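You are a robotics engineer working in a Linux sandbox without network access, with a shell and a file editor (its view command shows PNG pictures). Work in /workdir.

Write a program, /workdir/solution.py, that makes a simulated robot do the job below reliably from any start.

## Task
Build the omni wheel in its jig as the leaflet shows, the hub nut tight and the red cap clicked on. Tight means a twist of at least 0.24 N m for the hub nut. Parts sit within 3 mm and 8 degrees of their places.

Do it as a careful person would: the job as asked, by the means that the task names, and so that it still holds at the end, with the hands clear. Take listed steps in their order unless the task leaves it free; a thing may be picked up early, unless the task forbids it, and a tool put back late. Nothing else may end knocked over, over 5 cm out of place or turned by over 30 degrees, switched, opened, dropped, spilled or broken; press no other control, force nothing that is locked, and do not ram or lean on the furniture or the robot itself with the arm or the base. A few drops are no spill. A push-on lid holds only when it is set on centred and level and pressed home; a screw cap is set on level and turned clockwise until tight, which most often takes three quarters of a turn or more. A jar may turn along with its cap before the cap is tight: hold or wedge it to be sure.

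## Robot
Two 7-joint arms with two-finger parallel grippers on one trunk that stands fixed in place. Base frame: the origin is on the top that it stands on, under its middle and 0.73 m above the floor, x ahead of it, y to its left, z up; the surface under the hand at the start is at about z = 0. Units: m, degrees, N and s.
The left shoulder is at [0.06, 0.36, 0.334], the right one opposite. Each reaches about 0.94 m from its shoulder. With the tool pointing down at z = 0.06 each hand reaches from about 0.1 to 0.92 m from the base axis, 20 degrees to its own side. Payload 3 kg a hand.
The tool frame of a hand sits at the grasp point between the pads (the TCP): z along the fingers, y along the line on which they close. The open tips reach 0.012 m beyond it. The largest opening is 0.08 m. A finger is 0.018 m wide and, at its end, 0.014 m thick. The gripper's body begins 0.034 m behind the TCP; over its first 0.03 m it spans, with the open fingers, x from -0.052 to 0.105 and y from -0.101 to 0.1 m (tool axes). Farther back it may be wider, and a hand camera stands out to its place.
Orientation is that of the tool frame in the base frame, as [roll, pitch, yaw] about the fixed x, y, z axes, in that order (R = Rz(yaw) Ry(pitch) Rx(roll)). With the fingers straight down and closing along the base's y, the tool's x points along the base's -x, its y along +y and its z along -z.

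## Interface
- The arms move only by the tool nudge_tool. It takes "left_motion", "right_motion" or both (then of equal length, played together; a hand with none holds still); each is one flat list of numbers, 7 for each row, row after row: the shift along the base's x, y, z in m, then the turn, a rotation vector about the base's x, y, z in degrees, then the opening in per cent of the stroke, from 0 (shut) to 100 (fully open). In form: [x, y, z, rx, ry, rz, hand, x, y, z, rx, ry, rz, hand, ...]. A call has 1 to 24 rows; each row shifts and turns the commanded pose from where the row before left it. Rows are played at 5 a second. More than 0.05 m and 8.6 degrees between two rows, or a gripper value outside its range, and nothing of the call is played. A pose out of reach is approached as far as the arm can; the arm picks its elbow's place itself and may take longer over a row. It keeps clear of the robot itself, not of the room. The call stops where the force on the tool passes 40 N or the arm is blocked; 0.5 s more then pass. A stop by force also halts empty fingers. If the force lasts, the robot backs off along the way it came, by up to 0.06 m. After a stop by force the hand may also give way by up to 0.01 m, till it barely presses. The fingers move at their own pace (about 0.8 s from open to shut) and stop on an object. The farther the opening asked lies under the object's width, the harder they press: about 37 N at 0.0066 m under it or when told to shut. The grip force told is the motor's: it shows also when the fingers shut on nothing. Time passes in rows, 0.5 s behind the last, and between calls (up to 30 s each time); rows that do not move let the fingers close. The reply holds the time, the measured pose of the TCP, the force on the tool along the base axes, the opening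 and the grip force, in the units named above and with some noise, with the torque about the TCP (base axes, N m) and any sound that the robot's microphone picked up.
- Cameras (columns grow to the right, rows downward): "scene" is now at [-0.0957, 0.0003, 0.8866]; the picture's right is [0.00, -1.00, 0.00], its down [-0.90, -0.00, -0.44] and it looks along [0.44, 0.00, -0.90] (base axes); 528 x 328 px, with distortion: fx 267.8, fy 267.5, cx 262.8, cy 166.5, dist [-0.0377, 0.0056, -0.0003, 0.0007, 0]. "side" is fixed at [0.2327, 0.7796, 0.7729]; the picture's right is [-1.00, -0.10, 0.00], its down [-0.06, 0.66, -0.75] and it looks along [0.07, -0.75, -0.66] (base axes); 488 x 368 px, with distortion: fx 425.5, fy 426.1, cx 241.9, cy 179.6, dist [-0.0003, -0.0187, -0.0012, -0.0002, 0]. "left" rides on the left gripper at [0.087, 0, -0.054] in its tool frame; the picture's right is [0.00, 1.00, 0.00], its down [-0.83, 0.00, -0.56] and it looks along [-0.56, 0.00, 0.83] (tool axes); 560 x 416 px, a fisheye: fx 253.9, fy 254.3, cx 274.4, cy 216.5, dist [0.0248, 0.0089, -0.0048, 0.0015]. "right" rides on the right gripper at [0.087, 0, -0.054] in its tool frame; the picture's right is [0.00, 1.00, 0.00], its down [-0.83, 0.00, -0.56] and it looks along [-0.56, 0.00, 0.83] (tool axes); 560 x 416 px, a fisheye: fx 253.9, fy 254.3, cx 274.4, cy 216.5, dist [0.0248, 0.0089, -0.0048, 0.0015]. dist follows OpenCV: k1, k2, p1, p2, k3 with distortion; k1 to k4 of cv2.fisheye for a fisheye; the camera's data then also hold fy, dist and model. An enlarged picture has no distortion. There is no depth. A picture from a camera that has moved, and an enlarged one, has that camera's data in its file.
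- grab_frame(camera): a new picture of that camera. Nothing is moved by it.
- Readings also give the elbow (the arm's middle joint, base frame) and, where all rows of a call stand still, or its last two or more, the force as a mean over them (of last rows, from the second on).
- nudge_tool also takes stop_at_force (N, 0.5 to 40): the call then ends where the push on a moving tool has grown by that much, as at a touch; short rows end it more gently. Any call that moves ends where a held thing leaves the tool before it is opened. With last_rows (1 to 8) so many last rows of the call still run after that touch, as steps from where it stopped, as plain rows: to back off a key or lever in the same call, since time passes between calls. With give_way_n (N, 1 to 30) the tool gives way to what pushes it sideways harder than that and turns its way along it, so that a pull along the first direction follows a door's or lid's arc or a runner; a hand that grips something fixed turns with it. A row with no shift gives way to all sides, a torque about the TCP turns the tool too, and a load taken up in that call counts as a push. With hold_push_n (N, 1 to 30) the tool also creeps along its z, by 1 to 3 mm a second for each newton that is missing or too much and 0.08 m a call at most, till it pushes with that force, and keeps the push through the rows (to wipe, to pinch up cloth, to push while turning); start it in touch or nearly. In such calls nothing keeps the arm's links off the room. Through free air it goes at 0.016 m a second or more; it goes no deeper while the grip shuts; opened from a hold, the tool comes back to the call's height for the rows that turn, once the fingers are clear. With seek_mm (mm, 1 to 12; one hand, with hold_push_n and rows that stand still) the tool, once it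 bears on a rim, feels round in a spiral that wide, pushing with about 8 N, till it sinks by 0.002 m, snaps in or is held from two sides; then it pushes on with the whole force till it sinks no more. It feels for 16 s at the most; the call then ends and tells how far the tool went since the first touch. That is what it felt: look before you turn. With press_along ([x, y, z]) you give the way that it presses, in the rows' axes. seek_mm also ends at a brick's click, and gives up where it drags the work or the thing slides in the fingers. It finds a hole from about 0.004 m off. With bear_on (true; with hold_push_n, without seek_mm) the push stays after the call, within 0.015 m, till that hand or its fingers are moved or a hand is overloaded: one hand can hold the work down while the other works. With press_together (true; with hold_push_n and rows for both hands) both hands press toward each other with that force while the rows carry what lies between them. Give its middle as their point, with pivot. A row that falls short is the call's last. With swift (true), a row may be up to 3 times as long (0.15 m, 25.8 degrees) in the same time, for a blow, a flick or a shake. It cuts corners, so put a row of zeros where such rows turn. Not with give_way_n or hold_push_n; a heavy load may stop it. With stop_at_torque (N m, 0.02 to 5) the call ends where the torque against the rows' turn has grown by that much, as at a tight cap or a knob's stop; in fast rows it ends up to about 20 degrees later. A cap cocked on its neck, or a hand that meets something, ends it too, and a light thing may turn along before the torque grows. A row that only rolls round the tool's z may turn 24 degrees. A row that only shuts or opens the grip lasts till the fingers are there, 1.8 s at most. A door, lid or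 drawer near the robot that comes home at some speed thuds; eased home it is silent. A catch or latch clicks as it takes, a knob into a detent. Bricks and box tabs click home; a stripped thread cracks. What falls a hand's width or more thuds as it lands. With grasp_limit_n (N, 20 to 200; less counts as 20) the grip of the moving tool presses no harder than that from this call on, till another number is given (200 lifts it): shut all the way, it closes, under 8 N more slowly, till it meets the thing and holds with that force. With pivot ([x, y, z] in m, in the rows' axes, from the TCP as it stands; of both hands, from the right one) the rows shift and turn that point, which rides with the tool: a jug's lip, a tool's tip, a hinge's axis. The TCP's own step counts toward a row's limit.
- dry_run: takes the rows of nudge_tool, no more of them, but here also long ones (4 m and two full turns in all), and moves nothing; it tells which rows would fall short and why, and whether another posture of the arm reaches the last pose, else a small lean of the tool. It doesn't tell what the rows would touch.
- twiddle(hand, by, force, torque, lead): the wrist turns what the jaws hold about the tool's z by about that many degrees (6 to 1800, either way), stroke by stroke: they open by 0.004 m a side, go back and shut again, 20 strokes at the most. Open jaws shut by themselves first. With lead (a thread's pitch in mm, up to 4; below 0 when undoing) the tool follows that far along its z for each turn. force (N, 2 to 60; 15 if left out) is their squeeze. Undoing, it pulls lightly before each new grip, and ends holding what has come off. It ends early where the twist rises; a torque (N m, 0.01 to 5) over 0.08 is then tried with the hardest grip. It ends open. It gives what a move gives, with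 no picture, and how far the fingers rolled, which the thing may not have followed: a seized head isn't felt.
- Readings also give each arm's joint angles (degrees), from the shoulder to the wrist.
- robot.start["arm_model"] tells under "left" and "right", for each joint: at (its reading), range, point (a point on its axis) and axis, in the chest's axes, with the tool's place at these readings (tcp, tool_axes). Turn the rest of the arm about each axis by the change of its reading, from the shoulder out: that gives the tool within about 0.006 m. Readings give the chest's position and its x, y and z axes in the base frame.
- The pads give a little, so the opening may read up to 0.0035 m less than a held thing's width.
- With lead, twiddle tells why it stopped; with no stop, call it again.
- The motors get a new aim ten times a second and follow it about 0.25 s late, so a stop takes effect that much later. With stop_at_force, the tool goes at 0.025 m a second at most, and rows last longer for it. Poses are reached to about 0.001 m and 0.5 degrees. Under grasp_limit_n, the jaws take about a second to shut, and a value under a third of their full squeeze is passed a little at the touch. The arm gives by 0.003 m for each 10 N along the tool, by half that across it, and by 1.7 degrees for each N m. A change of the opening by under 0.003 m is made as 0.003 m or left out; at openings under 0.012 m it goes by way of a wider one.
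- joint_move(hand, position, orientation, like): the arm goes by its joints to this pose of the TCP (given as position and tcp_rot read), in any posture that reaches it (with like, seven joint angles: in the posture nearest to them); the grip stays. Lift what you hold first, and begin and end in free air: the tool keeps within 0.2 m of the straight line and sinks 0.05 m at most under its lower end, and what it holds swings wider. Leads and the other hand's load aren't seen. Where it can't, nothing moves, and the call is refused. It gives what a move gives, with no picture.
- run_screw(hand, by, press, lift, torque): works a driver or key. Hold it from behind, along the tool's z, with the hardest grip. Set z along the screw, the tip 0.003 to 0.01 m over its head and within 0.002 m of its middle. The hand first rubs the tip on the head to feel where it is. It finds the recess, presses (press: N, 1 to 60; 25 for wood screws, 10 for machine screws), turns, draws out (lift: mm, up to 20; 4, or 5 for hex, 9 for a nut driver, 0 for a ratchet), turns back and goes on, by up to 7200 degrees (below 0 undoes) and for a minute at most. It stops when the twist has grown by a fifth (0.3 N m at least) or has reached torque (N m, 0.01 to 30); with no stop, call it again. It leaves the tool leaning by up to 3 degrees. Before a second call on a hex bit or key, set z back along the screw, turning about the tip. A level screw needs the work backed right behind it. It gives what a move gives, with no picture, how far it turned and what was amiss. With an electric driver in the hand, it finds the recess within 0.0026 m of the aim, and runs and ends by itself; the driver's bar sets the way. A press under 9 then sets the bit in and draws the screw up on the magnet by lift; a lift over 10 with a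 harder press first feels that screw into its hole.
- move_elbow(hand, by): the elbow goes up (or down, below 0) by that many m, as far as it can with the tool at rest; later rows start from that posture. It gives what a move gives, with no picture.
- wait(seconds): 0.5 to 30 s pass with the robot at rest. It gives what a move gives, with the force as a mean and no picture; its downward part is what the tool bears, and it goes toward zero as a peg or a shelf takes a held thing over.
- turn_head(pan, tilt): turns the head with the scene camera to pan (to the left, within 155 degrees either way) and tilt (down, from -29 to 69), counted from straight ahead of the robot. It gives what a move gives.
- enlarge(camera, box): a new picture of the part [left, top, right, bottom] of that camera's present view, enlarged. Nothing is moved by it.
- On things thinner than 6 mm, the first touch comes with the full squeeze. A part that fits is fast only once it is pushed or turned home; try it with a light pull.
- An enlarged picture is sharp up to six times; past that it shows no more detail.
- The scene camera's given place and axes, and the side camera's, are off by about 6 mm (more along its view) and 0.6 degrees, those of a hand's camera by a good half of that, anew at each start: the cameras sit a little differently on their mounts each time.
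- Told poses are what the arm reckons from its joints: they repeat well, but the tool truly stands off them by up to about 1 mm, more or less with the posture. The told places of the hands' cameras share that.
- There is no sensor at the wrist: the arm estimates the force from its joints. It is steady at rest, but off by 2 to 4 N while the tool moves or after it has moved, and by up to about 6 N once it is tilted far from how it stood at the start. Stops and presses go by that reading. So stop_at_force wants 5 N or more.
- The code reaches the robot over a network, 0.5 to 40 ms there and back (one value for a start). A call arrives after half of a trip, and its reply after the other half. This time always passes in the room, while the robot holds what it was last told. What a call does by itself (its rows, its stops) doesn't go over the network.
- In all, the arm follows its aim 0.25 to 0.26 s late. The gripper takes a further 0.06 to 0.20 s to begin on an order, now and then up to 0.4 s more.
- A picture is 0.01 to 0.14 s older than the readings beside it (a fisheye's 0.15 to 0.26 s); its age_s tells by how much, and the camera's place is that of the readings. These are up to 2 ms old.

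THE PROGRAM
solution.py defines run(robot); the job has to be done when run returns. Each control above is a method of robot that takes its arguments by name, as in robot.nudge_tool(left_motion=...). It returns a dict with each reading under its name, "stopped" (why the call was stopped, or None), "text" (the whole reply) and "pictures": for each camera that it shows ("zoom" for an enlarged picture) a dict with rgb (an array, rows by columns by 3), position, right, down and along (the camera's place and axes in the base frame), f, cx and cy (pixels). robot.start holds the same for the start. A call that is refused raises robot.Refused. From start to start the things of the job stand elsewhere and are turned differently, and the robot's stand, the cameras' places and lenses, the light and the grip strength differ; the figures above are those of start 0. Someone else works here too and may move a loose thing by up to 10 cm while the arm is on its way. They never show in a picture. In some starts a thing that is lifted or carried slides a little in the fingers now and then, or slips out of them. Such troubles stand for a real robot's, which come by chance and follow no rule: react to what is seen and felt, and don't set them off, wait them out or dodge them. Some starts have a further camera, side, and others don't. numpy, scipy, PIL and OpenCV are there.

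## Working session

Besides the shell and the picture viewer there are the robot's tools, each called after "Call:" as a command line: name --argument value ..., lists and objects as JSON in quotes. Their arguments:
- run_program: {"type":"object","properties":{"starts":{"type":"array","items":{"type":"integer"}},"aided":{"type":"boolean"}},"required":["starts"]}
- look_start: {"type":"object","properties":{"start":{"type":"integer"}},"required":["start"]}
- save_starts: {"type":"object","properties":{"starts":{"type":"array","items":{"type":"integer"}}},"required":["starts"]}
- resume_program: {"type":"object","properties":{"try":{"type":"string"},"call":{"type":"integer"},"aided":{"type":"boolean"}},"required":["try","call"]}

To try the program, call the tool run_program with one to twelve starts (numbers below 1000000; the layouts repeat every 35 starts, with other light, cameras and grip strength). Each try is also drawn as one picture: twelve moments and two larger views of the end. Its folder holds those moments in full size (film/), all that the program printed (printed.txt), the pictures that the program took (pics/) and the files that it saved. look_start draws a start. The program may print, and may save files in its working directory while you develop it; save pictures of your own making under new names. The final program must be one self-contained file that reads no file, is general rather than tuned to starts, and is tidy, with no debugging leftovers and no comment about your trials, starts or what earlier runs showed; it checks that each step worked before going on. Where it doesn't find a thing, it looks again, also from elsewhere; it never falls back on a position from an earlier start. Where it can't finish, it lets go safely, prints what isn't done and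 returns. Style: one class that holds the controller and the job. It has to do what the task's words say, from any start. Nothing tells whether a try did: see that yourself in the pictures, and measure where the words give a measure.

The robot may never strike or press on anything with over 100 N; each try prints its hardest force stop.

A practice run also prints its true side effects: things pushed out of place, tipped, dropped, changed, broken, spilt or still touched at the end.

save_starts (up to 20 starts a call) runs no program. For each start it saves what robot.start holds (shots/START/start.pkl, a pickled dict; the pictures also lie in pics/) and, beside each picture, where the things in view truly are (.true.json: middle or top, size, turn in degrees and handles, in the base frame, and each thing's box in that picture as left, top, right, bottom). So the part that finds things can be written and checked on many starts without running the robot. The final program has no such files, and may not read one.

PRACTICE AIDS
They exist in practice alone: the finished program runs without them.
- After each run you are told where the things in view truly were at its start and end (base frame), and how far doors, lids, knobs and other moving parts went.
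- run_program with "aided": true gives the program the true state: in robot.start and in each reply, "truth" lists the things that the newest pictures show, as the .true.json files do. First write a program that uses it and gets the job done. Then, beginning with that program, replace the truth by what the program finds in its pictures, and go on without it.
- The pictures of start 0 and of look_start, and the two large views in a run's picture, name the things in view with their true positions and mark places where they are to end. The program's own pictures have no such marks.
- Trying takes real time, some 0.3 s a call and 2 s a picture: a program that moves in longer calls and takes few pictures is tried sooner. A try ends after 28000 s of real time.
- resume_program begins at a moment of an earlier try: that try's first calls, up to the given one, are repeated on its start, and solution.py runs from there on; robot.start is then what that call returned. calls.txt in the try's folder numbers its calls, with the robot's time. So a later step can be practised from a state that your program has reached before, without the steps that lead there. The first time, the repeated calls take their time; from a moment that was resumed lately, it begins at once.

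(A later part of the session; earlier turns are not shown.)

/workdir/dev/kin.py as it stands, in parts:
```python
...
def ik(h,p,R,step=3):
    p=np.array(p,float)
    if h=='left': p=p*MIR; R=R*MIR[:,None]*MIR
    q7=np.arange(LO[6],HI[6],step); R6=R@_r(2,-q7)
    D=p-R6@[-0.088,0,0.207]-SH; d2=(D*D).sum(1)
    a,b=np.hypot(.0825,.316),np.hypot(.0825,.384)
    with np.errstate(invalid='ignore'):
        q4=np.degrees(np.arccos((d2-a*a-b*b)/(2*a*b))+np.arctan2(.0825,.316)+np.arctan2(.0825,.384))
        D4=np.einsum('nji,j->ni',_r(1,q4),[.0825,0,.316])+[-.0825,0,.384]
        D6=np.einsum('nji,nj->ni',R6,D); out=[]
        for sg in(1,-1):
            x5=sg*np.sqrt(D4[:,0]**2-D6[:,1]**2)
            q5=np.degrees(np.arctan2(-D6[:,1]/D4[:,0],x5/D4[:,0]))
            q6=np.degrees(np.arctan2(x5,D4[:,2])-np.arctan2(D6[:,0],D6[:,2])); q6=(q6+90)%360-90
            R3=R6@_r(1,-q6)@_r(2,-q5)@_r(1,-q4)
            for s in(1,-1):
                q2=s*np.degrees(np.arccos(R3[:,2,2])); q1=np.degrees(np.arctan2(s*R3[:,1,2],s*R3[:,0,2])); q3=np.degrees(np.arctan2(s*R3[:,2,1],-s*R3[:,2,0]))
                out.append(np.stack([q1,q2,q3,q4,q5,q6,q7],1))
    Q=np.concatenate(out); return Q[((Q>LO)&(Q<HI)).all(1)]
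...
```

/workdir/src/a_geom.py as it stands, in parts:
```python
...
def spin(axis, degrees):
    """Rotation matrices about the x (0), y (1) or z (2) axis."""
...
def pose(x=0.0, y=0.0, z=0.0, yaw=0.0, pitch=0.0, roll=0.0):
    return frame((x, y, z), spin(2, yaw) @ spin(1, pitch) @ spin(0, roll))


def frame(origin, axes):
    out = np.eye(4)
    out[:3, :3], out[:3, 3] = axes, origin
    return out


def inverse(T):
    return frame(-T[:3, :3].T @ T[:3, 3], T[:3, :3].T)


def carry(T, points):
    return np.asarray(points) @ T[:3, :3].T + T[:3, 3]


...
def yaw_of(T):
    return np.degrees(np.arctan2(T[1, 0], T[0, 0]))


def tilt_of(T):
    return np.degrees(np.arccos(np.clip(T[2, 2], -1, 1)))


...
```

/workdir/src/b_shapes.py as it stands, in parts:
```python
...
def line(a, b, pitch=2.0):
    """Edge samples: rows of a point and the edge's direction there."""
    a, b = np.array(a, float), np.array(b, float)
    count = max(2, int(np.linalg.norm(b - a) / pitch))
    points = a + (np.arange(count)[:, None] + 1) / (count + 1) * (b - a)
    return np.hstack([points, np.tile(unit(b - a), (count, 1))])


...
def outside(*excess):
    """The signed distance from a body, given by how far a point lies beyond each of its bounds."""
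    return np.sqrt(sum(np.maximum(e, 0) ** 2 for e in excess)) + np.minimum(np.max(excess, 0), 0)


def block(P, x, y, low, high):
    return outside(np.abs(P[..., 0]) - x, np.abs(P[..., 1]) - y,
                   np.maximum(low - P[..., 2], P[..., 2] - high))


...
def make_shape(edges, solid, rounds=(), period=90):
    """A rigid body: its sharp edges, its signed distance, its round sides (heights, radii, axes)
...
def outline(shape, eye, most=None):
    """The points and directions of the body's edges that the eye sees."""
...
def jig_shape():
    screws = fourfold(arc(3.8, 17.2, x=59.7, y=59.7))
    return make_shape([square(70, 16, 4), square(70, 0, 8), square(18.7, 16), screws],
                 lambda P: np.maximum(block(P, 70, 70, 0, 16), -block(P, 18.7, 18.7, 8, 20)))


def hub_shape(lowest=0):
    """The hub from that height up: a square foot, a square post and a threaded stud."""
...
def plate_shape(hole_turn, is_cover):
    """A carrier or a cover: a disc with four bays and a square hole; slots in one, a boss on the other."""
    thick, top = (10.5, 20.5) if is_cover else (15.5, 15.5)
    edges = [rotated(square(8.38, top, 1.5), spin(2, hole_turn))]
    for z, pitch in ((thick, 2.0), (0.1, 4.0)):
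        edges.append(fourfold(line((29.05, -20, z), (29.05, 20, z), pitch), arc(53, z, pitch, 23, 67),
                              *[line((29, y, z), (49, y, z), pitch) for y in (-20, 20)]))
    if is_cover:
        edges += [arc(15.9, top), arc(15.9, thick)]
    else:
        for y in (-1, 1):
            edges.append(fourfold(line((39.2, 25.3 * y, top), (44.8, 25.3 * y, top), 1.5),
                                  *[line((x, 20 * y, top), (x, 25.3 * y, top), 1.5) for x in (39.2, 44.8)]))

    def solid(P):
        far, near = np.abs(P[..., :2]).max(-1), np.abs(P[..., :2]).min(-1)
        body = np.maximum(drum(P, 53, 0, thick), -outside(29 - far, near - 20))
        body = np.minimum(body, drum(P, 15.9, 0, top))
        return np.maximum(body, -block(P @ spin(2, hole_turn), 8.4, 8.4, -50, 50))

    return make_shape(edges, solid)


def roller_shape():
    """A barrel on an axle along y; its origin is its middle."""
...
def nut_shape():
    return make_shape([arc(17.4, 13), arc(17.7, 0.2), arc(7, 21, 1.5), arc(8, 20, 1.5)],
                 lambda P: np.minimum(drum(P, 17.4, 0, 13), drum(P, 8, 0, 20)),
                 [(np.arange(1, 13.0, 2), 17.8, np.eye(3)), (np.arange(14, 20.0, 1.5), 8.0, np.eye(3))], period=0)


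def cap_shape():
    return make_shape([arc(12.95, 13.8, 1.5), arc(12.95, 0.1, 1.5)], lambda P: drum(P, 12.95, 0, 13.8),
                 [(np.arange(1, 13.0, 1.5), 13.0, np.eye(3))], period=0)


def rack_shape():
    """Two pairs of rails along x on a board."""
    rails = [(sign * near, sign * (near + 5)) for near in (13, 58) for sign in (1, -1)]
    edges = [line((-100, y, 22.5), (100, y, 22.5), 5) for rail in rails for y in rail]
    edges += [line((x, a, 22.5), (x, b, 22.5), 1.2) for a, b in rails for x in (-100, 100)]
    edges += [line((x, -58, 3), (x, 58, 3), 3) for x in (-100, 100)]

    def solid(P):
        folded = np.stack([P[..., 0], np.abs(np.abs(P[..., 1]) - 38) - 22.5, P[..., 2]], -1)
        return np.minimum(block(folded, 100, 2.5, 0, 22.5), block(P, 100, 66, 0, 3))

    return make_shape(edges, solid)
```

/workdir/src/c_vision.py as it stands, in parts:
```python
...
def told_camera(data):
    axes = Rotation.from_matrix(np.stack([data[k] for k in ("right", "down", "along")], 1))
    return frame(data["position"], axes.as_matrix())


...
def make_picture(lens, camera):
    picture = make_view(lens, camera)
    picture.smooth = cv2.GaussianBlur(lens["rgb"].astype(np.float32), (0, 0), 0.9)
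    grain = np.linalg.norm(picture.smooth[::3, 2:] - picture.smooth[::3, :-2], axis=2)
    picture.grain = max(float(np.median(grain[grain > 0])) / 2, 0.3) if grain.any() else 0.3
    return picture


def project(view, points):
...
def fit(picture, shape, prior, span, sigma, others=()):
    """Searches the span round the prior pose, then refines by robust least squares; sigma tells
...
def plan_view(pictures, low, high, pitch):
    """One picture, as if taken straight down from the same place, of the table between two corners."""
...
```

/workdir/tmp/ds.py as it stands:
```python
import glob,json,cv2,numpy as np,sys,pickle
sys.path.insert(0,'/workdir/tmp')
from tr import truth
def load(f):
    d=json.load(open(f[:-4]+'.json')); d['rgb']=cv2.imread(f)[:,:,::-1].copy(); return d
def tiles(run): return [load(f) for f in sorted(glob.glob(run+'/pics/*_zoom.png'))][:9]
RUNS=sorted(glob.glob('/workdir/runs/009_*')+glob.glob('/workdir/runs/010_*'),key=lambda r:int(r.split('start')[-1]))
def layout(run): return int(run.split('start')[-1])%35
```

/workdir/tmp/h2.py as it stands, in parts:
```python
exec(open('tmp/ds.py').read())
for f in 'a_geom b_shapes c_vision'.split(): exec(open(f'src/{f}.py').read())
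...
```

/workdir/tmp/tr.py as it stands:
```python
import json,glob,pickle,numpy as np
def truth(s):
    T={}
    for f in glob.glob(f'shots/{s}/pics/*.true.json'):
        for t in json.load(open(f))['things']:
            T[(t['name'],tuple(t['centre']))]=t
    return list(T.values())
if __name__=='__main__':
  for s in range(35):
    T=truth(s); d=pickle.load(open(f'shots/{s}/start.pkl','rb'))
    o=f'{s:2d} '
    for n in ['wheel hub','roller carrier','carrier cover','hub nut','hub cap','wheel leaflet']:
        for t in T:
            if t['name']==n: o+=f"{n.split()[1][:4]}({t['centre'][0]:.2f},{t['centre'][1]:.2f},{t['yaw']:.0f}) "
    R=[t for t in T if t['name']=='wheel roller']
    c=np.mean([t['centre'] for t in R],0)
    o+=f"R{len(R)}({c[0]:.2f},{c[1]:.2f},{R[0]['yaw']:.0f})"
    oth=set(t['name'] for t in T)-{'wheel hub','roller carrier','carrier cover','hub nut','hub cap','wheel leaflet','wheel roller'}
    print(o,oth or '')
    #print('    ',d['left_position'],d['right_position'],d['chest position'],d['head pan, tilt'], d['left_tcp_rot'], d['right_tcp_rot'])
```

Call:
run_program --starts '[0]'

```text
start 0: the program ran to its end; ended at 13 s after 585 calls; force stops 0; side effects: none; picture: runs/012_start0/film.png
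truly, at the start (base frame, m): wheel hub middle [0.284, -0.353, 0.046], turned -147.0 degrees; roller carrier middle [0.174, 0.083, 0.008], turned -142.0 degrees; wheel roller middle [0.145, -0.107, 0.02], turned -61.0 degrees; wheel roller middle [0.17, -0.153, 0.02], turned -61.0 degrees; wheel roller middle [0.195, -0.199, 0.02], turned -61.0 degrees; wheel roller middle [0.22, -0.244, 0.02], turned -61.0 degrees; carrier cover middle [0.331, 0.131, 0.01], turned -104.0 degrees; roller carrier middle [0.269, 0.277, 0.008], turned -58.0 degrees; wheel roller middle [0.212, -0.071, 0.02], turned -61.0 degrees; wheel roller middle [0.237, -0.117, 0.02], turned -61.0 degrees; wheel roller middle [0.262, -0.162, 0.02], turned -61.0 degrees; wheel roller middle [0.287, -0.208, 0.02], turned -61.0 degrees; carrier cover middle [0.529, 0.32, 0.01], turned -109.0 degrees; hub nut middle [0.489, -0.351, 0.011], turned -76.0 degrees; hub cap middle [0.43, -0.284, 0.007], turned 52.0 degrees; wheel leaflet middle [0.618, -0.02, 0.133], turned -85.0 degrees
truly, at the end (base frame, m): wheel hub middle [0.284, -0.353, 0.046], turned -147.0 degrees; roller carrier middle [0.174, 0.083, 0.008], turned -142.0 degrees; wheel roller middle [0.145, -0.107, 0.02], turned -61.0 degrees; wheel roller middle [0.17, -0.153, 0.02], turned -61.0 degrees; wheel roller middle [0.195, -0.199, 0.02], turned -61.0 degrees; wheel roller middle [0.22, -0.244, 0.02], turned -61.0 degrees; carrier cover middle [0.331, 0.131, 0.01], turned -104.0 degrees; roller carrier middle [0.269, 0.277, 0.008], turned -58.0 degrees; wheel roller middle [0.212, -0.071, 0.02], turned -61.0 degrees; wheel roller middle [0.237, -0.117, 0.02], turned -61.0 degrees; wheel roller middle [0.262, -0.162, 0.02],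 turned -61.0 degrees; wheel roller middle [0.287, -0.208, 0.02], turned -61.0 degrees; carrier cover middle [0.529, 0.32, 0.01], turned -109.0 degrees; hub nut middle [0.489, -0.351, 0.011], turned -76.0 degrees; hub cap middle [0.43, -0.284, 0.007], turned 52.0 degrees
left jm [0.375 0.36  0.423] err [-0.2 -0.3 -0.5] 0.2 q [  0. -45.   0. 145.   0.  80.   0.] dq [ 0.2 -0.1 -0.1  0.2 -0.1 -0.2  0.1] dt 1.6 None
right jm [ 0.375 -0.36   0.423] err [0.2 0.3 0.3] 0.32 q [  0. -45.   0. 145.   0.  80.   0.] dq [ 0.1  0.1 -0.2 -0.1  0.2  0.  -0.2] dt 1.6 None
long 0.015 [(-120, 218), (-90, 196), (-60, 199), (-30, 203), (0, 207), (30, 211), (60, 211), (90, None), (120, 224)]
long 0.045 [(-120, 218), (-90, 196), (-60, 199), (-30, 203), (0, 207), (30, 211), (60, 211), (90, 209), (120, 224)]
long 0.075 [(-120, 214), (-90, 194), (-60, 198), (-30, 201), (0, 205), (30, 209), (60, 209), (90, 207), (120, 220)]
long 0.105 [(-120, 196), (-90, 199), (-60, 198), (-30, 199), (0, 203), (30, 207), (60, 207), (90, 205), (120, 199)]
long 0.135 [(-120, 169), (-90, 169), (-60, 169), (-30, 169), (0, 171), (30, 171), (60, 171), (90, 171), (120, 169)]
box 0.015 [(-105, 149), (-60, 146), (0, 155), (60, 159), (90, 157)]
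box 0.045 [(-105, 149), (-60, 146), (0, 155), (60, 157), (90, 155)]
box 0.075 [(-105, 155), (-60, 155), (0, 159), (60, 159), (90, 159)]
box 0.105 [(-105, 196), (-60, 196), (0, 194), (60, 194), (90, 194)]
tilt 0.02 [(-60, 15, None), (-60, 25, None), (-60, -15, 133), (0, 15, None), (0, 25, None), (0, -15, 143), (60, 15, None), (60, 25, None), (60, -15, 144)]
tiltcam 0.02 [(0, -30, None), (0, -45, None), (0, 45, 137), (60, -30, None), (60, -45, None), (60, 45, 139)]
tilt 0.07 [(-60, 15, None), (-60, 25, None), (-60, -15, 133), (0, 15, None), (0, 25, None), (0, -15, 143), (60, 15, None), (60, 25, None), (60, -15, 144)]
tiltcam 0.07 [(0, -30, None), (0, -45, None), (0, 45, 111), (60, -30, None), (60, -45, None), (60, 45, 113)]
yaw [(100, 204), (115, 193), (130, 171), (145, 154), (160, 157), (170, 156)]
```

```bash
cd /workdir && cat > src/d_arm.py <<'E'
# ------------------------------------------------------------------ the arms

MIRROR = {"left": np.array([1, -1, 1.0]), "right": np.ones(3)}
SHOULDER = np.array([0.06, -0.36, 0.334])
UPPER_ARM = np.array([0.0825, 0, 0.316])
FOREARM = np.array([-0.0825, 0, 0.384])
WRIST = np.array([-0.088, 0, 0.207])
LOWEST = np.array([-164, -99, -164, 6, -164, -33, -209.0])
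HIGHEST = np.array([164, 99, 164, 174, 164, 179, 119.0])
PARKED = np.array([0, -45, 0, 145, 0, 80, 0.0])
DOWN = pose(pitch=180)

# Balls that fill each link, as x, y, z and radius from the joint before it.
UPPER_BALLS = np.array([(0, -0.07, 0, 0.06), (0, 0, 0, 0.06), (0, 0.07, 0, 0.06),
                        (0, 0, 0.07, 0.058), (0, 0, 0.14, 0.058), (0, 0, 0.21, 0.058)])
FOREARM_BALLS = np.array([(0, -0.055, 0, 0.058), (0, 0, 0, 0.058), (0, 0.055, 0, 0.058),
                          (-0.0825, 0, 0.08, 0.058), (-0.0825, 0, 0.14, 0.058), (-0.0825, 0, 0.2, 0.06),
                          (-0.0825, 0, 0.27, 0.065), (-0.0825, 0, 0.33, 0.065)])
WRIST_BALLS = np.array([(0, -0.07, 0, 0.05), (0, 0, 0, 0.052), (0, 0.07, 0, 0.05),
                        (-0.088, 0, -0.035, 0.046), (-0.088, 0, 0.02, 0.048), (-0.088, 0, 0.075, 0.048)])
RADII = np.concatenate([UPPER_BALLS, FOREARM_BALLS, WRIST_BALLS])[:, 3]
UPPER, OUTER, FAR = slice(0, 6), slice(6, None), slice(13, None)


def forward(hand, joints):
    """The tool's poses and the centres of the arm's balls for postures."""
    q, mirror = np.moveaxis(np.asarray(joints, float), -1, 0), MIRROR[hand]
    lifted = spin(2, q[0]) @ spin(1, q[1])
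    upper = lifted @ spin(2, q[2])
    fore = upper @ spin(1, q[3])
    last = fore @ spin(2, q[4]) @ spin(1, q[5])
    elbow = SHOULDER + upper @ UPPER_ARM
    wrist = elbow + fore @ FOREARM
    tool = np.zeros(q[0].shape + (4, 4))
    tool[..., :3, :3] = last @ spin(2, q[6]) * mirror * mirror[:, None]
    tool[..., :3, 3], tool[..., 3, 3] = (wrist + last @ WRIST) * mirror, 1
    balls = [origin[..., None, :] + local[:, :3] @ np.swapaxes(axes, -1, -2) for origin, axes, local in
             ((SHOULDER, lifted, UPPER_BALLS), (elbow, fore, FOREARM_BALLS), (wrist, last, WRIST_BALLS))]
    return tool, np.concatenate(balls, -2) * mirror


def postures(hand, tool, pitch=1.5):
    """The postures within the joints' ranges that reach a pose, over a sweep of the last joint."""
    mirror = MIRROR[hand]
    q7 = np.arange(LOWEST[6], HIGHEST[6], pitch)
    last = tool[:3, :3] * mirror * mirror[:, None] @ spin(2, -q7)
    reach = tool[:3, 3] * mirror - last @ WRIST - SHOULDER
    a, b = np.linalg.norm(UPPER_ARM), np.linalg.norm(FOREARM)
    bend = np.arctan2(UPPER_ARM[0], UPPER_ARM[2]) - np.arctan2(FOREARM[0], FOREARM[2])
    found = []
    with np.errstate(invalid="ignore"):
        q4 = np.degrees(np.arccos(((reach**2).sum(1) - a * a - b * b) / (2 * a * b)) + bend)
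        in_fore, in_last = UPPER_ARM @ spin(1, q4) + FOREARM, np.einsum("nji,nj->ni", last, reach)
        for flip in (1, -1):
            x = flip * np.sqrt(in_fore[:, 0] ** 2 - in_last[:, 1] ** 2)
            q5 = np.degrees(np.arctan2(-in_last[:, 1] / in_fore[:, 0], x / in_fore[:, 0]))
            q6 = (np.degrees(np.arctan2(x, in_fore[:, 2]) - np.arctan2(in_last[:, 0], in_last[:, 2])) + 90) % 360 - 90
            upper = last @ spin(1, -q6) @ spin(2, -q5) @ spin(1, -q4)
            for lean in (1, -1):
                q1 = np.degrees(np.arctan2(lean * upper[:, 1, 2], lean * upper[:, 0, 2]))
                q2 = lean * np.degrees(np.arccos(upper[:, 2, 2]))
                q3 = np.degrees(np.arctan2(lean * upper[:, 2, 1], -lean * upper[:, 2, 0]))
                found.append(np.stack([q1, q2, q3, q4, q5, q6, q7], 1))
    found = np.concatenate(found)
    return found[((found > LOWEST) & (found < HIGHEST)).all(1)]


def hand_balls(gap):
    """Balls that fill the hand, its camera and its fingers, in the tool's frame."""
    palm = [(0, y, z, r) for z, r, half in ((-54, 21, 80), (-78, 26, 74)) for y in np.linspace(-half, half, 9)]
    box = [(-40, y, z, 13) for y in (-11, 11) for z in (-55, -72)]
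    camera = [(x, y, z, 11) for x, z in ((80, -46), (95, -56), (93, -76), (76, -66)) for y in (-6, 6)]
    strut = [(60, 0, -88, 12), (40, 0, -105, 14)]
    fingers = [(x, side * (gap / 2 / MM + y), z, r) for side in (1, -1)
               for x, y, z, r in ((-3, 7, 5, 7), (3, 7, 5, 7), (0, 8, -5, 10), (0, 12, -16, 11), (0, 15, -27, 12))]
    return np.array(palm + box + camera + strut + fingers, float) * MM


def from_segment(points, a, b):
    a, b = np.array(a), np.array(b)
    share = np.clip((points - a) @ (b - a) / ((b - a) @ (b - a)), 0, 1)
    return np.linalg.norm(points - a - share[..., None] * (b - a), axis=-1)


def from_trunk(points):
    """The distance from the robot's fixed parts: the arms' feet and columns, and the mast."""
    x, y, z = points[..., 0], np.abs(points[..., 1]), points[..., 2]
    return np.min([outside(np.hypot(x - np.clip(x, -0.05, 0.063), y - 0.354) - 0.103, z - 0.16),
                   outside(np.hypot(x - 0.06, y - 0.36) - 0.069, z - 0.334),
                   outside(np.hypot(x, y) - 0.052, z - 0.06),
                   outside(np.abs(x + 0.02) - 0.09, y - 0.03, np.abs(z - 0.1) - 0.025),
                   from_segment(points, (0, 0, 0.1), (-0.1, 0, 0.9)) - 0.022], 0)


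def between_balls(centres, radii, other_centres, other_radii):
    gaps = np.linalg.norm(centres[..., :, None, :] - other_centres[..., None, :, :], axis=-1)
    return (gaps - radii[:, None] - other_radii).min((-1, -2))


def awkwardness(joints):
    """How poor postures are: near a joint's end, the elbow swung aside, or the wrist turned over."""
    room = np.minimum(joints - LOWEST, HIGHEST - joints)
    return ((np.maximum(0, 1 - room / [25, 15, 25, 9, 12, 12, 25]) ** 2).sum(-1) * 6
            + (joints[..., 2] / 50) ** 2 + np.abs(joints[..., 4]) / 60 + (joints[..., 0] / 110) ** 4)
E
cat > /tmp/t.py <<'E'
import pickle
for f in 'a_geom b_shapes c_vision d_arm'.split(): exec(open(f'src/{f}.py').read())
L=pickle.load(open('runs/012_start0/log.pkl','rb')); bad=[]; n=0
H=hand_balls(.056)
for h,p,R,t in L:
    ok='no clear posture' not in t and 'no posture' not in t
    T=frame(p,R); Q=postures(h,T)
    hb=carry(T,H[:,:3]); c=(from_trunk(hb)-H[:,3]).min()
    if len(Q):
        _,B=forward(h,Q); a=np.minimum((from_trunk(B[:,OUTER])-RADII[OUTER]).min(1),np.minimum(between_balls(B[:,UPPER],RADII[UPPER],hb,H[:,3]),between_balls(B[:,UPPER],RADII[UPPER],B[:,FAR],RADII[FAR]))).max()
    else: a=-1
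    m=min(a,c)
    if ok!=(m>0) and abs(m)>.003: print(np.round(p,3),round(yaw_of(T)),round(tilt_of(T)),ok,round(c*1e3),round(a*1e3),len(Q)); n+=1
print(n,len(L))
E
python3 /tmp/t.py | tail -70
```

```text
[-0.052 -0.166  0.045] 30 180 True -6 38 213
[ 0.06  -0.554  0.075] 180 180 True -4 60 150
[ 0.06  -0.11   0.075] 0 180 True -17 62 140
[ 0.06  -0.153  0.075] 0 180 True -3 53 152
[-0.05  -0.169  0.075] 30 180 True -9 46 115
[-0.042 -0.538  0.105] 150 180 True -10 33 108
[-0.039 -0.531  0.105] 150 180 True -16 23 112
[-0.038 -0.529  0.105] 150 180 True -18 21 114
[ 0.233 -0.46   0.105] -120 180 True -4 25 112
[ 0.263 -0.36   0.105] -90 180 True -4 30 110
[ 0.163 -0.181  0.105] -30 180 True -4 36 105
[ 0.06  -0.155  0.105] 0 180 True -5 31 54
[-0.05  -0.169  0.105] 30 180 True -9 47 82
[-0.042 -0.182  0.105] 30 180 True -22 30 107
[-0.041 -0.186  0.105] 30 180 True -22 27 112
[-0.04  -0.187  0.105] 30 180 True -22 25 112
[-0.065 -0.143  0.135] 30 180 False 27 9 52
[-0.027 -0.208  0.135] -150 180 True -6 30 83
[-0.026 -0.212  0.135] -150 180 True -9 29 83
[-0.025 -0.213  0.135] -150 180 True -10 28 85
[ 0.021 -0.506  0.015] -105 180 True -5 1 108
[ 0.021 -0.504  0.015] -105 180 True -7 -1 105
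[ 0.134 -0.488  0.015] -60 180 True -5 0 96
[ 0.133 -0.486  0.015] -60 180 True -7 -2 93
[ 0.215 -0.36   0.015] 0 180 True -4 1 120
[ 0.139 -0.223  0.015] 60 180 True -3 1 109
[ 0.06  -0.201  0.015] 90 180 True -3 2 121
[ 0.06  -0.203  0.015] 90 180 True -5 0 119
[ 0.021 -0.506  0.045] -105 180 True -5 4 64
[ 0.021 -0.504  0.045] -105 180 True -7 2 62
[ 0.134 -0.488  0.045] -60 180 True -5 3 59
[ 0.133 -0.486  0.045] -60 180 True -7 1 57
[ 0.215 -0.36   0.045] 0 180 True -4 4 68
[ 0.139 -0.223  0.045] 60 180 True -3 4 73
[ 0.138 -0.224  0.045] 60 180 True -5 2 71
[ 0.06  -0.205  0.045] 90 180 True -7 1 68
[ 0.139 -0.223  0.075] 60 180 True -3 19 99
[ 0.06  -0.201  0.075] 90 180 True -3 19 115
[ 0.016 -0.524  0.105] -105 180 False 13 10 103
[ 0.012 -0.539  0.105] -105 180 False 27 12 116
[ 0.01  -0.546  0.105] -105 180 False 34 17 106
[ 0.01  -0.548  0.105] -105 180 False 36 19 108
[ 0.145 -0.507  0.105] -60 180 False 18 10 123
[ 0.153 -0.52   0.105] -60 180 False 33 12 162
[ 0.156 -0.527  0.105] -60 180 False 40 17 160
[ 0.157 -0.528  0.105] -60 180 False 42 19 158
[ 0.23  -0.36   0.105] 0 180 False 11 10 138
[ 0.245 -0.36   0.105] 0 180 False 26 12 162
[ 0.252 -0.36   0.105] 0 180 False 34 17 160
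[ 0.145 -0.213  0.105] 60 180 False 8 10 123
[ 0.153 -0.2    0.105] 60 180 False 23 12 162
[ 0.156 -0.193  0.105] 60 180 False 30 17 160
[ 0.06  -0.19   0.105] 90 180 False 8 10 94
[ 0.06  -0.175  0.105] 90 180 False 23 12 81
[ 0.06  -0.167  0.105] 90 180 False 30 17 80
[ 0.127 -0.475  0.02 ] -60 165 True -3 20 194
[ 0.201 -0.36   0.02 ] 180 135 True -3 81 143
[ 0.197 -0.36   0.02 ] 180 135 True -8 76 142
[ 0.131 -0.238  0.02 ] -120 135 True -7 77 129
[ 0.13 -0.24  0.02] -120 135 True -9 75 129
[ 0.127 -0.475  0.07 ] -60 165 True -3 30 124
[ 0.175 -0.36   0.07 ] 180 135 True -12 22 106
[ 0.171 -0.36   0.07 ] 180 135 True -12 19 92
[ 0.118 -0.26   0.07 ] -120 135 True -12 22 92
[ 0.116 -0.262  0.07 ] -120 135 True -12 21 83
[ 0.232 -0.36   0.03 ] -50 180 True -4 19 88
[ 0.231 -0.36   0.03 ] -50 180 True -6 17 86
[ 0.214 -0.36   0.03 ] -35 180 True -4 0 92
[ 0.216 -0.36   0.03 ] -10 180 True -4 2 94
71 583
```

```bash
cd /workdir && sed -i 's/- 0.103, z - 0.16)/- 0.1, z - 0.15)/' src/d_arm.py && python3 - <<'E'
s=open('src/b_shapes.py').read()
s=s.replace("""    return make_shape(edges, solid)


def roller""","""    return make_shape(edges, solid)


def roller""")
i=s.index('def rack_shape')
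s=s[:i]+'''def rack_shape():
    """The rollers' holder: two pairs of rails along x on a board."""
    rails = [(sign * near, sign * (near + 5)) for near in (13, 58) for sign in (1, -1)]
    edges = [line((-99.5, y, 22.5), (99.5, y, 22.5), 5) for rail in rails for y in rail]
    edges += [line((x, a, 22.5), (x, b, 22.5), 1.0) for a, b in rails for x in (-99.5, 99.5)]
    edges += [line((x, -58, 3), (x, 58, 3), 2) for x in (-99.5, 99.5)]

    def solid(P):
        folded = np.stack([P[..., 0], np.abs(np.abs(P[..., 1]) - 38) - 22.5, P[..., 2]], -1)
        return np.minimum(block(folded, 99.4, 2.4, 0, 22.4), block(P, 99.4, 65, 0, 2.9))

    return make_shape(edges, solid, period=180)


def leaflet_shape():
    """A board that leans back on its stand and faces -y, with the lines of its print."""
    face = spin(0, 60)

    def on_face(*corners):
        return [line(face @ (*a, 0) + (0, -96.5, 1), face @ (*b, 0) + (0, -96.5, 1), 6)
                for a, b in zip(corners, corners[1:])]

    edges = on_face((-209, 0), (209, 0), (209, 304), (-209, 304), (-209, 0))
    for x in np.linspace(-200.5, 200.5, 5):
        edges += on_face((x, 10), (x, 274))
    for y in np.linspace(10, 274, 4):
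        edges += on_face((-200, y), (200, y))
    edges += on_face((116, 13), (184, 13), (184, 83), (116, 83), (116, 13))
    edges += on_face((-168, 263), (-106, 242), (-131, 199), (-196, 218), (-168, 263))

    def solid(P):
        return np.maximum(block(P, 210, 96.5, 0, 265), (P + (0, 96.5, 0)) @ face[:, 2])

    return make_shape(edges, solid, period=360)
'''
open('src/b_shapes.py','w').write(s)
E
cat >> src/c_vision.py <<'E'


def edge_maps(plan):
    """For each of eight directions, how clearly the plan view has an edge that runs that way."""
    gx, gy = (cv2.Sobel(plan.smooth, cv2.CV_32F, *order, scale=0.125) for order in ((1, 0), (0, 1)))
    xx, yy, xy = (cv2.GaussianBlur((a * b).sum(2), (0, 0), 1.0) for a, b in ((gx, gx), (gy, gy), (gx, gy)))
    scale = plan.valid / (xx + yy + (2 * plan.grain) ** 2)
    agree = [((yy - xx) * np.cos(angle) + 2 * xy * np.sin(angle)) * scale for angle in np.arange(8) * np.pi / 4]
    return [(255 * np.clip(a, 0, 1) ** 2).astype(np.uint8) for a in agree]


def hunt(plan, shape, rest, low, high, count):
    """The likeliest places of a shape in a plan view, between two corners; rest is its pose
    before it is turned about z and shifted."""
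    eye, pitch = plan.camera[:3, 3], plan.camera[2, 3] / plan.lens["f"]
    slack = np.clip(shape.radius / 16, 2 * MM, 8 * MM)
    brush = cv2.getStructuringElement(cv2.MORPH_ELLIPSE, (2 * int(round(slack / pitch)) + 1,) * 2)
    maps = [cv2.dilate(m, brush).astype(np.int16) for m in plan.maps]
    maps = [maps[k] - maps[k - 4] // 2 for k in range(8)]
    period = shape.period if tilt_of(rest) < 1 else 360
    yaws = np.linspace(0, period, int(period * DEG * shape.radius / (2 * slack)) + 1, endpoint=False)
    xs, ys = (np.arange(a, b, 1.5 * slack) for a, b in zip(low, high))
    scores = np.zeros((len(yaws), len(ys), len(xs)), np.float32)
    blocks = [np.array_split(np.arange(len(v)), int(np.ptp(v) / (0.4 * eye[2])) + 1) for v in (ys, xs)]
    for (k, yaw), rows, columns in itertools.product(enumerate(yaws), *blocks):
        turned, middle = pose(yaw=yaw) @ rest, np.array([xs[columns].mean(), ys[rows].mean(), 0])
        points, along = outline(shape, carry(inverse(turned), eye - middle), 130)
        points, along = carry(turned, points), along @ turned[:3, :3].T
        run = project(plan, middle + points + MM * along) - project(plan, middle + points)
        ways = np.rint(np.arctan2(-run[:, 1], run[:, 0]) * 8 / np.pi).astype(int) % 8
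        zoom = plan.lens["f"] / np.maximum(eye[2] - points[:, 2:], 0.05)
        u = np.rint(plan.lens["cx"] + zoom * (xs[columns] + points[:, :1] - eye[0])).astype(int)
        v = np.rint(plan.lens["cy"] - zoom * (ys[rows] + points[:, 1:2] - eye[1])).astype(int)
        u, v = np.clip(u, 0, plan.size[0] - 1), np.clip(v, 0, plan.size[1] - 1)
        total = sum(maps[way][np.ix_(b, a)].astype(np.float32) for way, a, b in zip(ways, u, v))
        scores[k, rows[0]:rows[-1] + 1, columns[0]:columns[-1] + 1] = total / max(len(ways), 15)
    best, found = scores.max(0), []
    span = np.array([2 * slack, 2 * slack, 0, 0, 0, 2 * slack / shape.radius * (period > 0)])
    for _ in range(count):
        row, column = np.unravel_index(best.argmax(), best.shape)
        place = pose(xs[column], ys[row], 0, yaws[scores[:, row, column].argmax()])
        seen = fit(plan, placed_shape(shape, rest), place, span, span)
        found.append(Record(pose=seen.pose @ rest, score=seen.score))
        best[np.hypot(xs - xs[column], ys[:, None] - ys[row]) < min(shape.radius, 0.03)] = -1e3
    return sorted(found, key=lambda seen: -seen.score)
E
python3 - <<'E'
s=open('/workdir/src/c_vision.py').read()
s=s.replace("""        seen = fit(plan, placed_shape(shape, rest), place, span, span)
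        found.append(Record(pose=seen.pose @ rest, score=seen.score))
""","""        found.append(fit(plan, shape, place @ rest, span, span))
""")
open('/workdir/src/c_vision.py','w').write(s)
E
cat > tmp/h4.py <<'E'
exec(open('tmp/ds.py').read())
for f in 'a_geom b_shapes c_vision d_arm'.split(): exec(open(f'src/{f}.py').read())
import time
K={'leaf':(leaflet_shape(),0,'wheel leaflet'),'jig':(jig_shape(),0,None),'rack':(rack_shape(),0,None),'hub':(hub_shape(),0,'wheel hub'),'bcar':(plate_shape(0,False),0,'roller carrier'),'ycov':(plate_shape(45,True),0,'carrier cover'),'nut':(nut_shape(),0,'hub nut'),'cap':(cap_shape(),0,'hub cap'),'roller':(roller_shape(),.02,'wheel roller')}
for r in RUNS:
    P=[make_picture(d,told_camera(d)) for d in tiles(r)]
    V=plan_view(P,(-.1,-.75),(1.1,.8),.00125); V.maps=edge_maps(V); T=truth(layout(r)); print(r[-10:])
    for n,(s,z,tn) in K.items():
        if len(sys.argv)>1 and n not in sys.argv: continue
        t=time.time(); F=hunt(V,s,pose(z=z),(-.05,-.65),(.85,.7),12 if n=='roller' else 5)
        X=np.array([t['centre'][:2] for t in T if t['name']==tn]).reshape(-1,2)
        if n=='rack': X=np.mean([t['centre'][:2] for t in T if t['name']=='wheel roller'],0)[None]
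        print('  ',n,round(time.time()-t,1),' '.join('%.2f%s'%(f.score,'*' if len(X) and np.linalg.norm(X-f.pose[:2,3],axis=1).min()<.022 else '') for f in F))
E
python3 tmp/h4.py
```

```text
009_start0
   leaf 1.8 0.72 0.61 0.50* 0.34 0.26
   jig 0.4 0.80 0.49 0.43 0.40 0.38
   rack 0.7 0.79* 0.42 0.38 0.31 0.23
   hub 0.6 0.74* 0.39 0.34 0.29 0.29
   bcar 0.6 0.87* 0.84* 0.65 0.62 0.34
   ycov 0.6 0.91* 0.81* 0.59 0.58 0.32
   nut 0.1 0.69* 0.52 0.49 0.43 0.37
   cap 0.1 0.92* 0.56 0.54 0.48 0.26
   roller 1.0 0.72* 0.68* 0.68* 0.67* 0.62 0.55 0.53 0.48 0.47 0.44 0.40 0.39
009_start2
   leaf 1.9 0.75 0.65* 0.64 0.63 0.45
   jig 0.3 0.80 0.54 0.43 0.43 0.41
   rack 0.7 0.77* 0.67 0.48 0.43 0.42
   hub 0.5 0.57* 0.47 0.42 0.40 0.37
   bcar 0.6 0.84* 0.81* 0.67 0.67 0.42
   ycov 0.6 0.88* 0.83* 0.62 0.54 0.38
   nut 0.1 0.65* 0.57 0.56 0.41 0.34
   cap 0.1 0.89* 0.68 0.60 0.57 0.29
   roller 1.0 0.73* 0.73* 0.73* 0.72* 0.70* 0.69* 0.63 0.62 0.60 0.55 0.54 0.51
09_start12
   leaf 1.7 0.63* 0.57 0.56 0.53 0.39
   jig 0.3 0.60 0.51 0.50 0.46 0.40
   rack 0.6 0.84* 0.47 0.45 0.44 0.37
   hub 0.5 0.81* 0.56 0.43 0.40 0.34
   bcar 0.6 0.69* 0.56 0.55 0.45 0.41
   ycov 0.6 0.83* 0.76* 0.59 0.52 0.41
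   nut 0.1 0.73* 0.58 0.53 0.43 0.39
   cap 0.1 0.83* 0.62 0.61 0.58 0.52
   roller 1.0 0.60 0.58 0.57 0.55 0.55 0.54 0.54 0.54 0.52 0.52 0.47 0.46
10_start39
   leaf 1.8 0.56 0.53 0.49 0.41 0.36
   jig 0.4 0.80 0.56 0.43 0.40 0.36
   rack 0.7 0.76* 0.41 0.39 0.36 0.31
   hub 0.6 0.68* 0.45 0.41 0.36 0.29
   bcar 0.6 0.87* 0.85* 0.69 0.66 0.42
   ycov 0.6 0.86* 0.84* 0.62 0.59 0.47
   nut 0.1 0.72* 0.60 0.54 0.50 0.46
   cap 0.1 0.93* 0.66 0.58 0.48 0.34
   roller 0.9 0.61 0.59 0.59 0.58 0.56 0.53 0.53 0.51 0.48 0.47 0.46 0.45
10_start43
   leaf 1.7 0.74 0.69 0.56* 0.41 0.40
   jig 0.4 0.72 0.48 0.47 0.41 0.40
   rack 0.7 0.81* 0.74* 0.43 0.36 0.34
   hub 0.6 0.48 0.45 0.38 0.24 0.22
   bcar 0.6 0.89* 0.80* 0.71 0.70 0.40
   ycov 0.6 0.90* 0.87* 0.63 0.62 0.33
   nut 0.1 0.69* 0.57 0.53 0.52 0.37
   cap 0.1 0.89* 0.60 0.59 0.57 0.46
   roller 1.0 0.58* 0.57 0.57* 0.57* 0.53 0.50 0.49 0.49 0.46 0.43 0.42 0.38
10_start44
   leaf 1.8 0.56* 0.48 0.43 0.31 0.19
   jig 0.3 0.58 0.48 0.48 0.48 0.39
   rack 0.7 0.75* 0.45 0.42 0.38 0.32
   hub 0.6 0.76* 0.43 0.43 0.42 0.41
   bcar 0.6 0.79* 0.58 0.55 0.46 0.41
   ycov 0.6 0.79* 0.74* 0.62 0.36 0.35
   nut 0.1 0.73* 0.60 0.58 0.56 0.47
   cap 0.1 0.83* 0.64 0.62 0.61 0.30
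   roller 1.0 0.63 0.63* 0.62* 0.61 0.61* 0.58 0.57 0.55 0.53 0.51 0.47 0.44
10_start46
   leaf 1.8 0.51* 0.50 0.49 0.46 0.44
   jig 0.4 0.76 0.47 0.45 0.40 0.39
   rack 0.7 0.67* 0.57 0.47 0.41 0.35
   hub 0.6 0.72* 0.56 0.49 0.46 0.43
   bcar 0.6 0.77* 0.74 0.64 0.44 0.44
   ycov 0.6 0.84* 0.75* 0.54 0.46 0.40
   nut 0.1 0.77* 0.51 0.51 0.50 0.43
   cap 0.1 0.94* 0.67 0.58 0.55 0.30
   roller 1.1 0.64 0.61 0.61 0.60 0.57 0.57 0.54 0.52 0.51 0.50 0.49 0.48
10_start49
   leaf 1.7 0.59 0.59 0.49 0.49 0.37
   jig 0.4 0.74 0.50 0.46 0.44 0.40
   rack 0.7 0.72 0.68 0.39 0.36 0.36
   hub 0.6 0.60 0.48 0.43 0.40 0.34
   bcar 0.6 0.83* 0.76* 0.61 0.56 0.37
   ycov 0.6 0.84* 0.75* 0.57 0.51 0.38
   nut 0.1 0.61 0.53 0.45 0.37 0.31
   cap 0.1 0.91 0.67 0.56 0.52 0.28
   roller 1.0 0.74 0.73 0.72 0.72 0.70 0.68 0.60 0.55 0.55 0.53 0.52 0.47
10_start51
   leaf 1.7 0.70 0.61 0.59 0.55 0.52
   jig 0.4 0.82 0.50 0.48 0.41 0.37
   rack 0.7 0.81* 0.80* 0.56 0.41 0.40
   hub 0.6 0.67* 0.49 0.44 0.40 0.35
   bcar 0.7 0.90* 0.87* 0.76 0.65 0.51
   ycov 0.7 0.96* 0.85* 0.66 0.63 0.47
   nut 0.1 0.72* 0.58 0.52 0.51 0.43
   cap 0.1 0.90* 0.63 0.56 0.55 0.31
   roller 1.2 0.65 0.60 0.57 0.57 0.55 0.54 0.52 0.52 0.52 0.51 0.48 0.45
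10_start57
   leaf 2.0 0.62 0.61* 0.56 0.52 0.51
   jig 0.4 0.69 0.52 0.49 0.47 0.41
   rack 0.7 0.84* 0.70 0.39 0.38 0.35
   hub 0.6 0.65* 0.42 0.42 0.40 0.33
   bcar 0.7 0.87* 0.85* 0.64 0.62 0.41
   ycov 0.7 0.89* 0.85* 0.66 0.63 0.46
   nut 0.1 0.63 0.59 0.55 0.54 0.45
   cap 0.1 0.55 0.55 0.53 0.27 0.21
   roller 1.1 0.63 0.59 0.59 0.58 0.53 0.52 0.50 0.48 0.46 0.44 0.41 0.36
10_start60
   leaf 2.0 0.78 0.65 0.62 0.56* 0.35
   jig 0.4 0.86 0.53 0.51 0.47 0.40
   rack 0.8 0.79* 0.59 0.41 0.36 0.34
   hub 0.6 0.78* 0.44 0.38 0.36 0.30
   bcar 0.7 0.81* 0.69* 0.68 0.64 0.44
   ycov 0.6 0.89* 0.79* 0.57 0.48 0.35
   nut 0.1 0.70* 0.61 0.56 0.52 0.44
   cap 0.1 0.95* 0.74 0.67 0.63 0.57
   roller 1.0 0.65 0.63 0.60 0.54 0.53 0.53 0.52 0.51 0.50 0.47 0.46* 0.46
10_start66
   leaf 1.8 0.88 0.85 0.72 0.66* 0.57
   jig 0.3 0.72 0.55 0.51 0.45 0.43
   rack 0.7 0.79* 0.69 0.47 0.47 0.33
   hub 0.5 0.67* 0.54 0.46 0.46 0.41
   bcar 0.6 0.82* 0.76* 0.63 0.59 0.39
   ycov 0.6 0.82* 0.81* 0.64 0.58 0.42
   nut 0.1 0.63* 0.56 0.50 0.44 0.39
   cap 0.1 0.86* 0.65 0.55 0.50 0.29
   roller 0.9 0.84* 0.83* 0.83* 0.83* 0.82* 0.80* 0.76* 0.64 0.63 0.61 0.58 0.55
```

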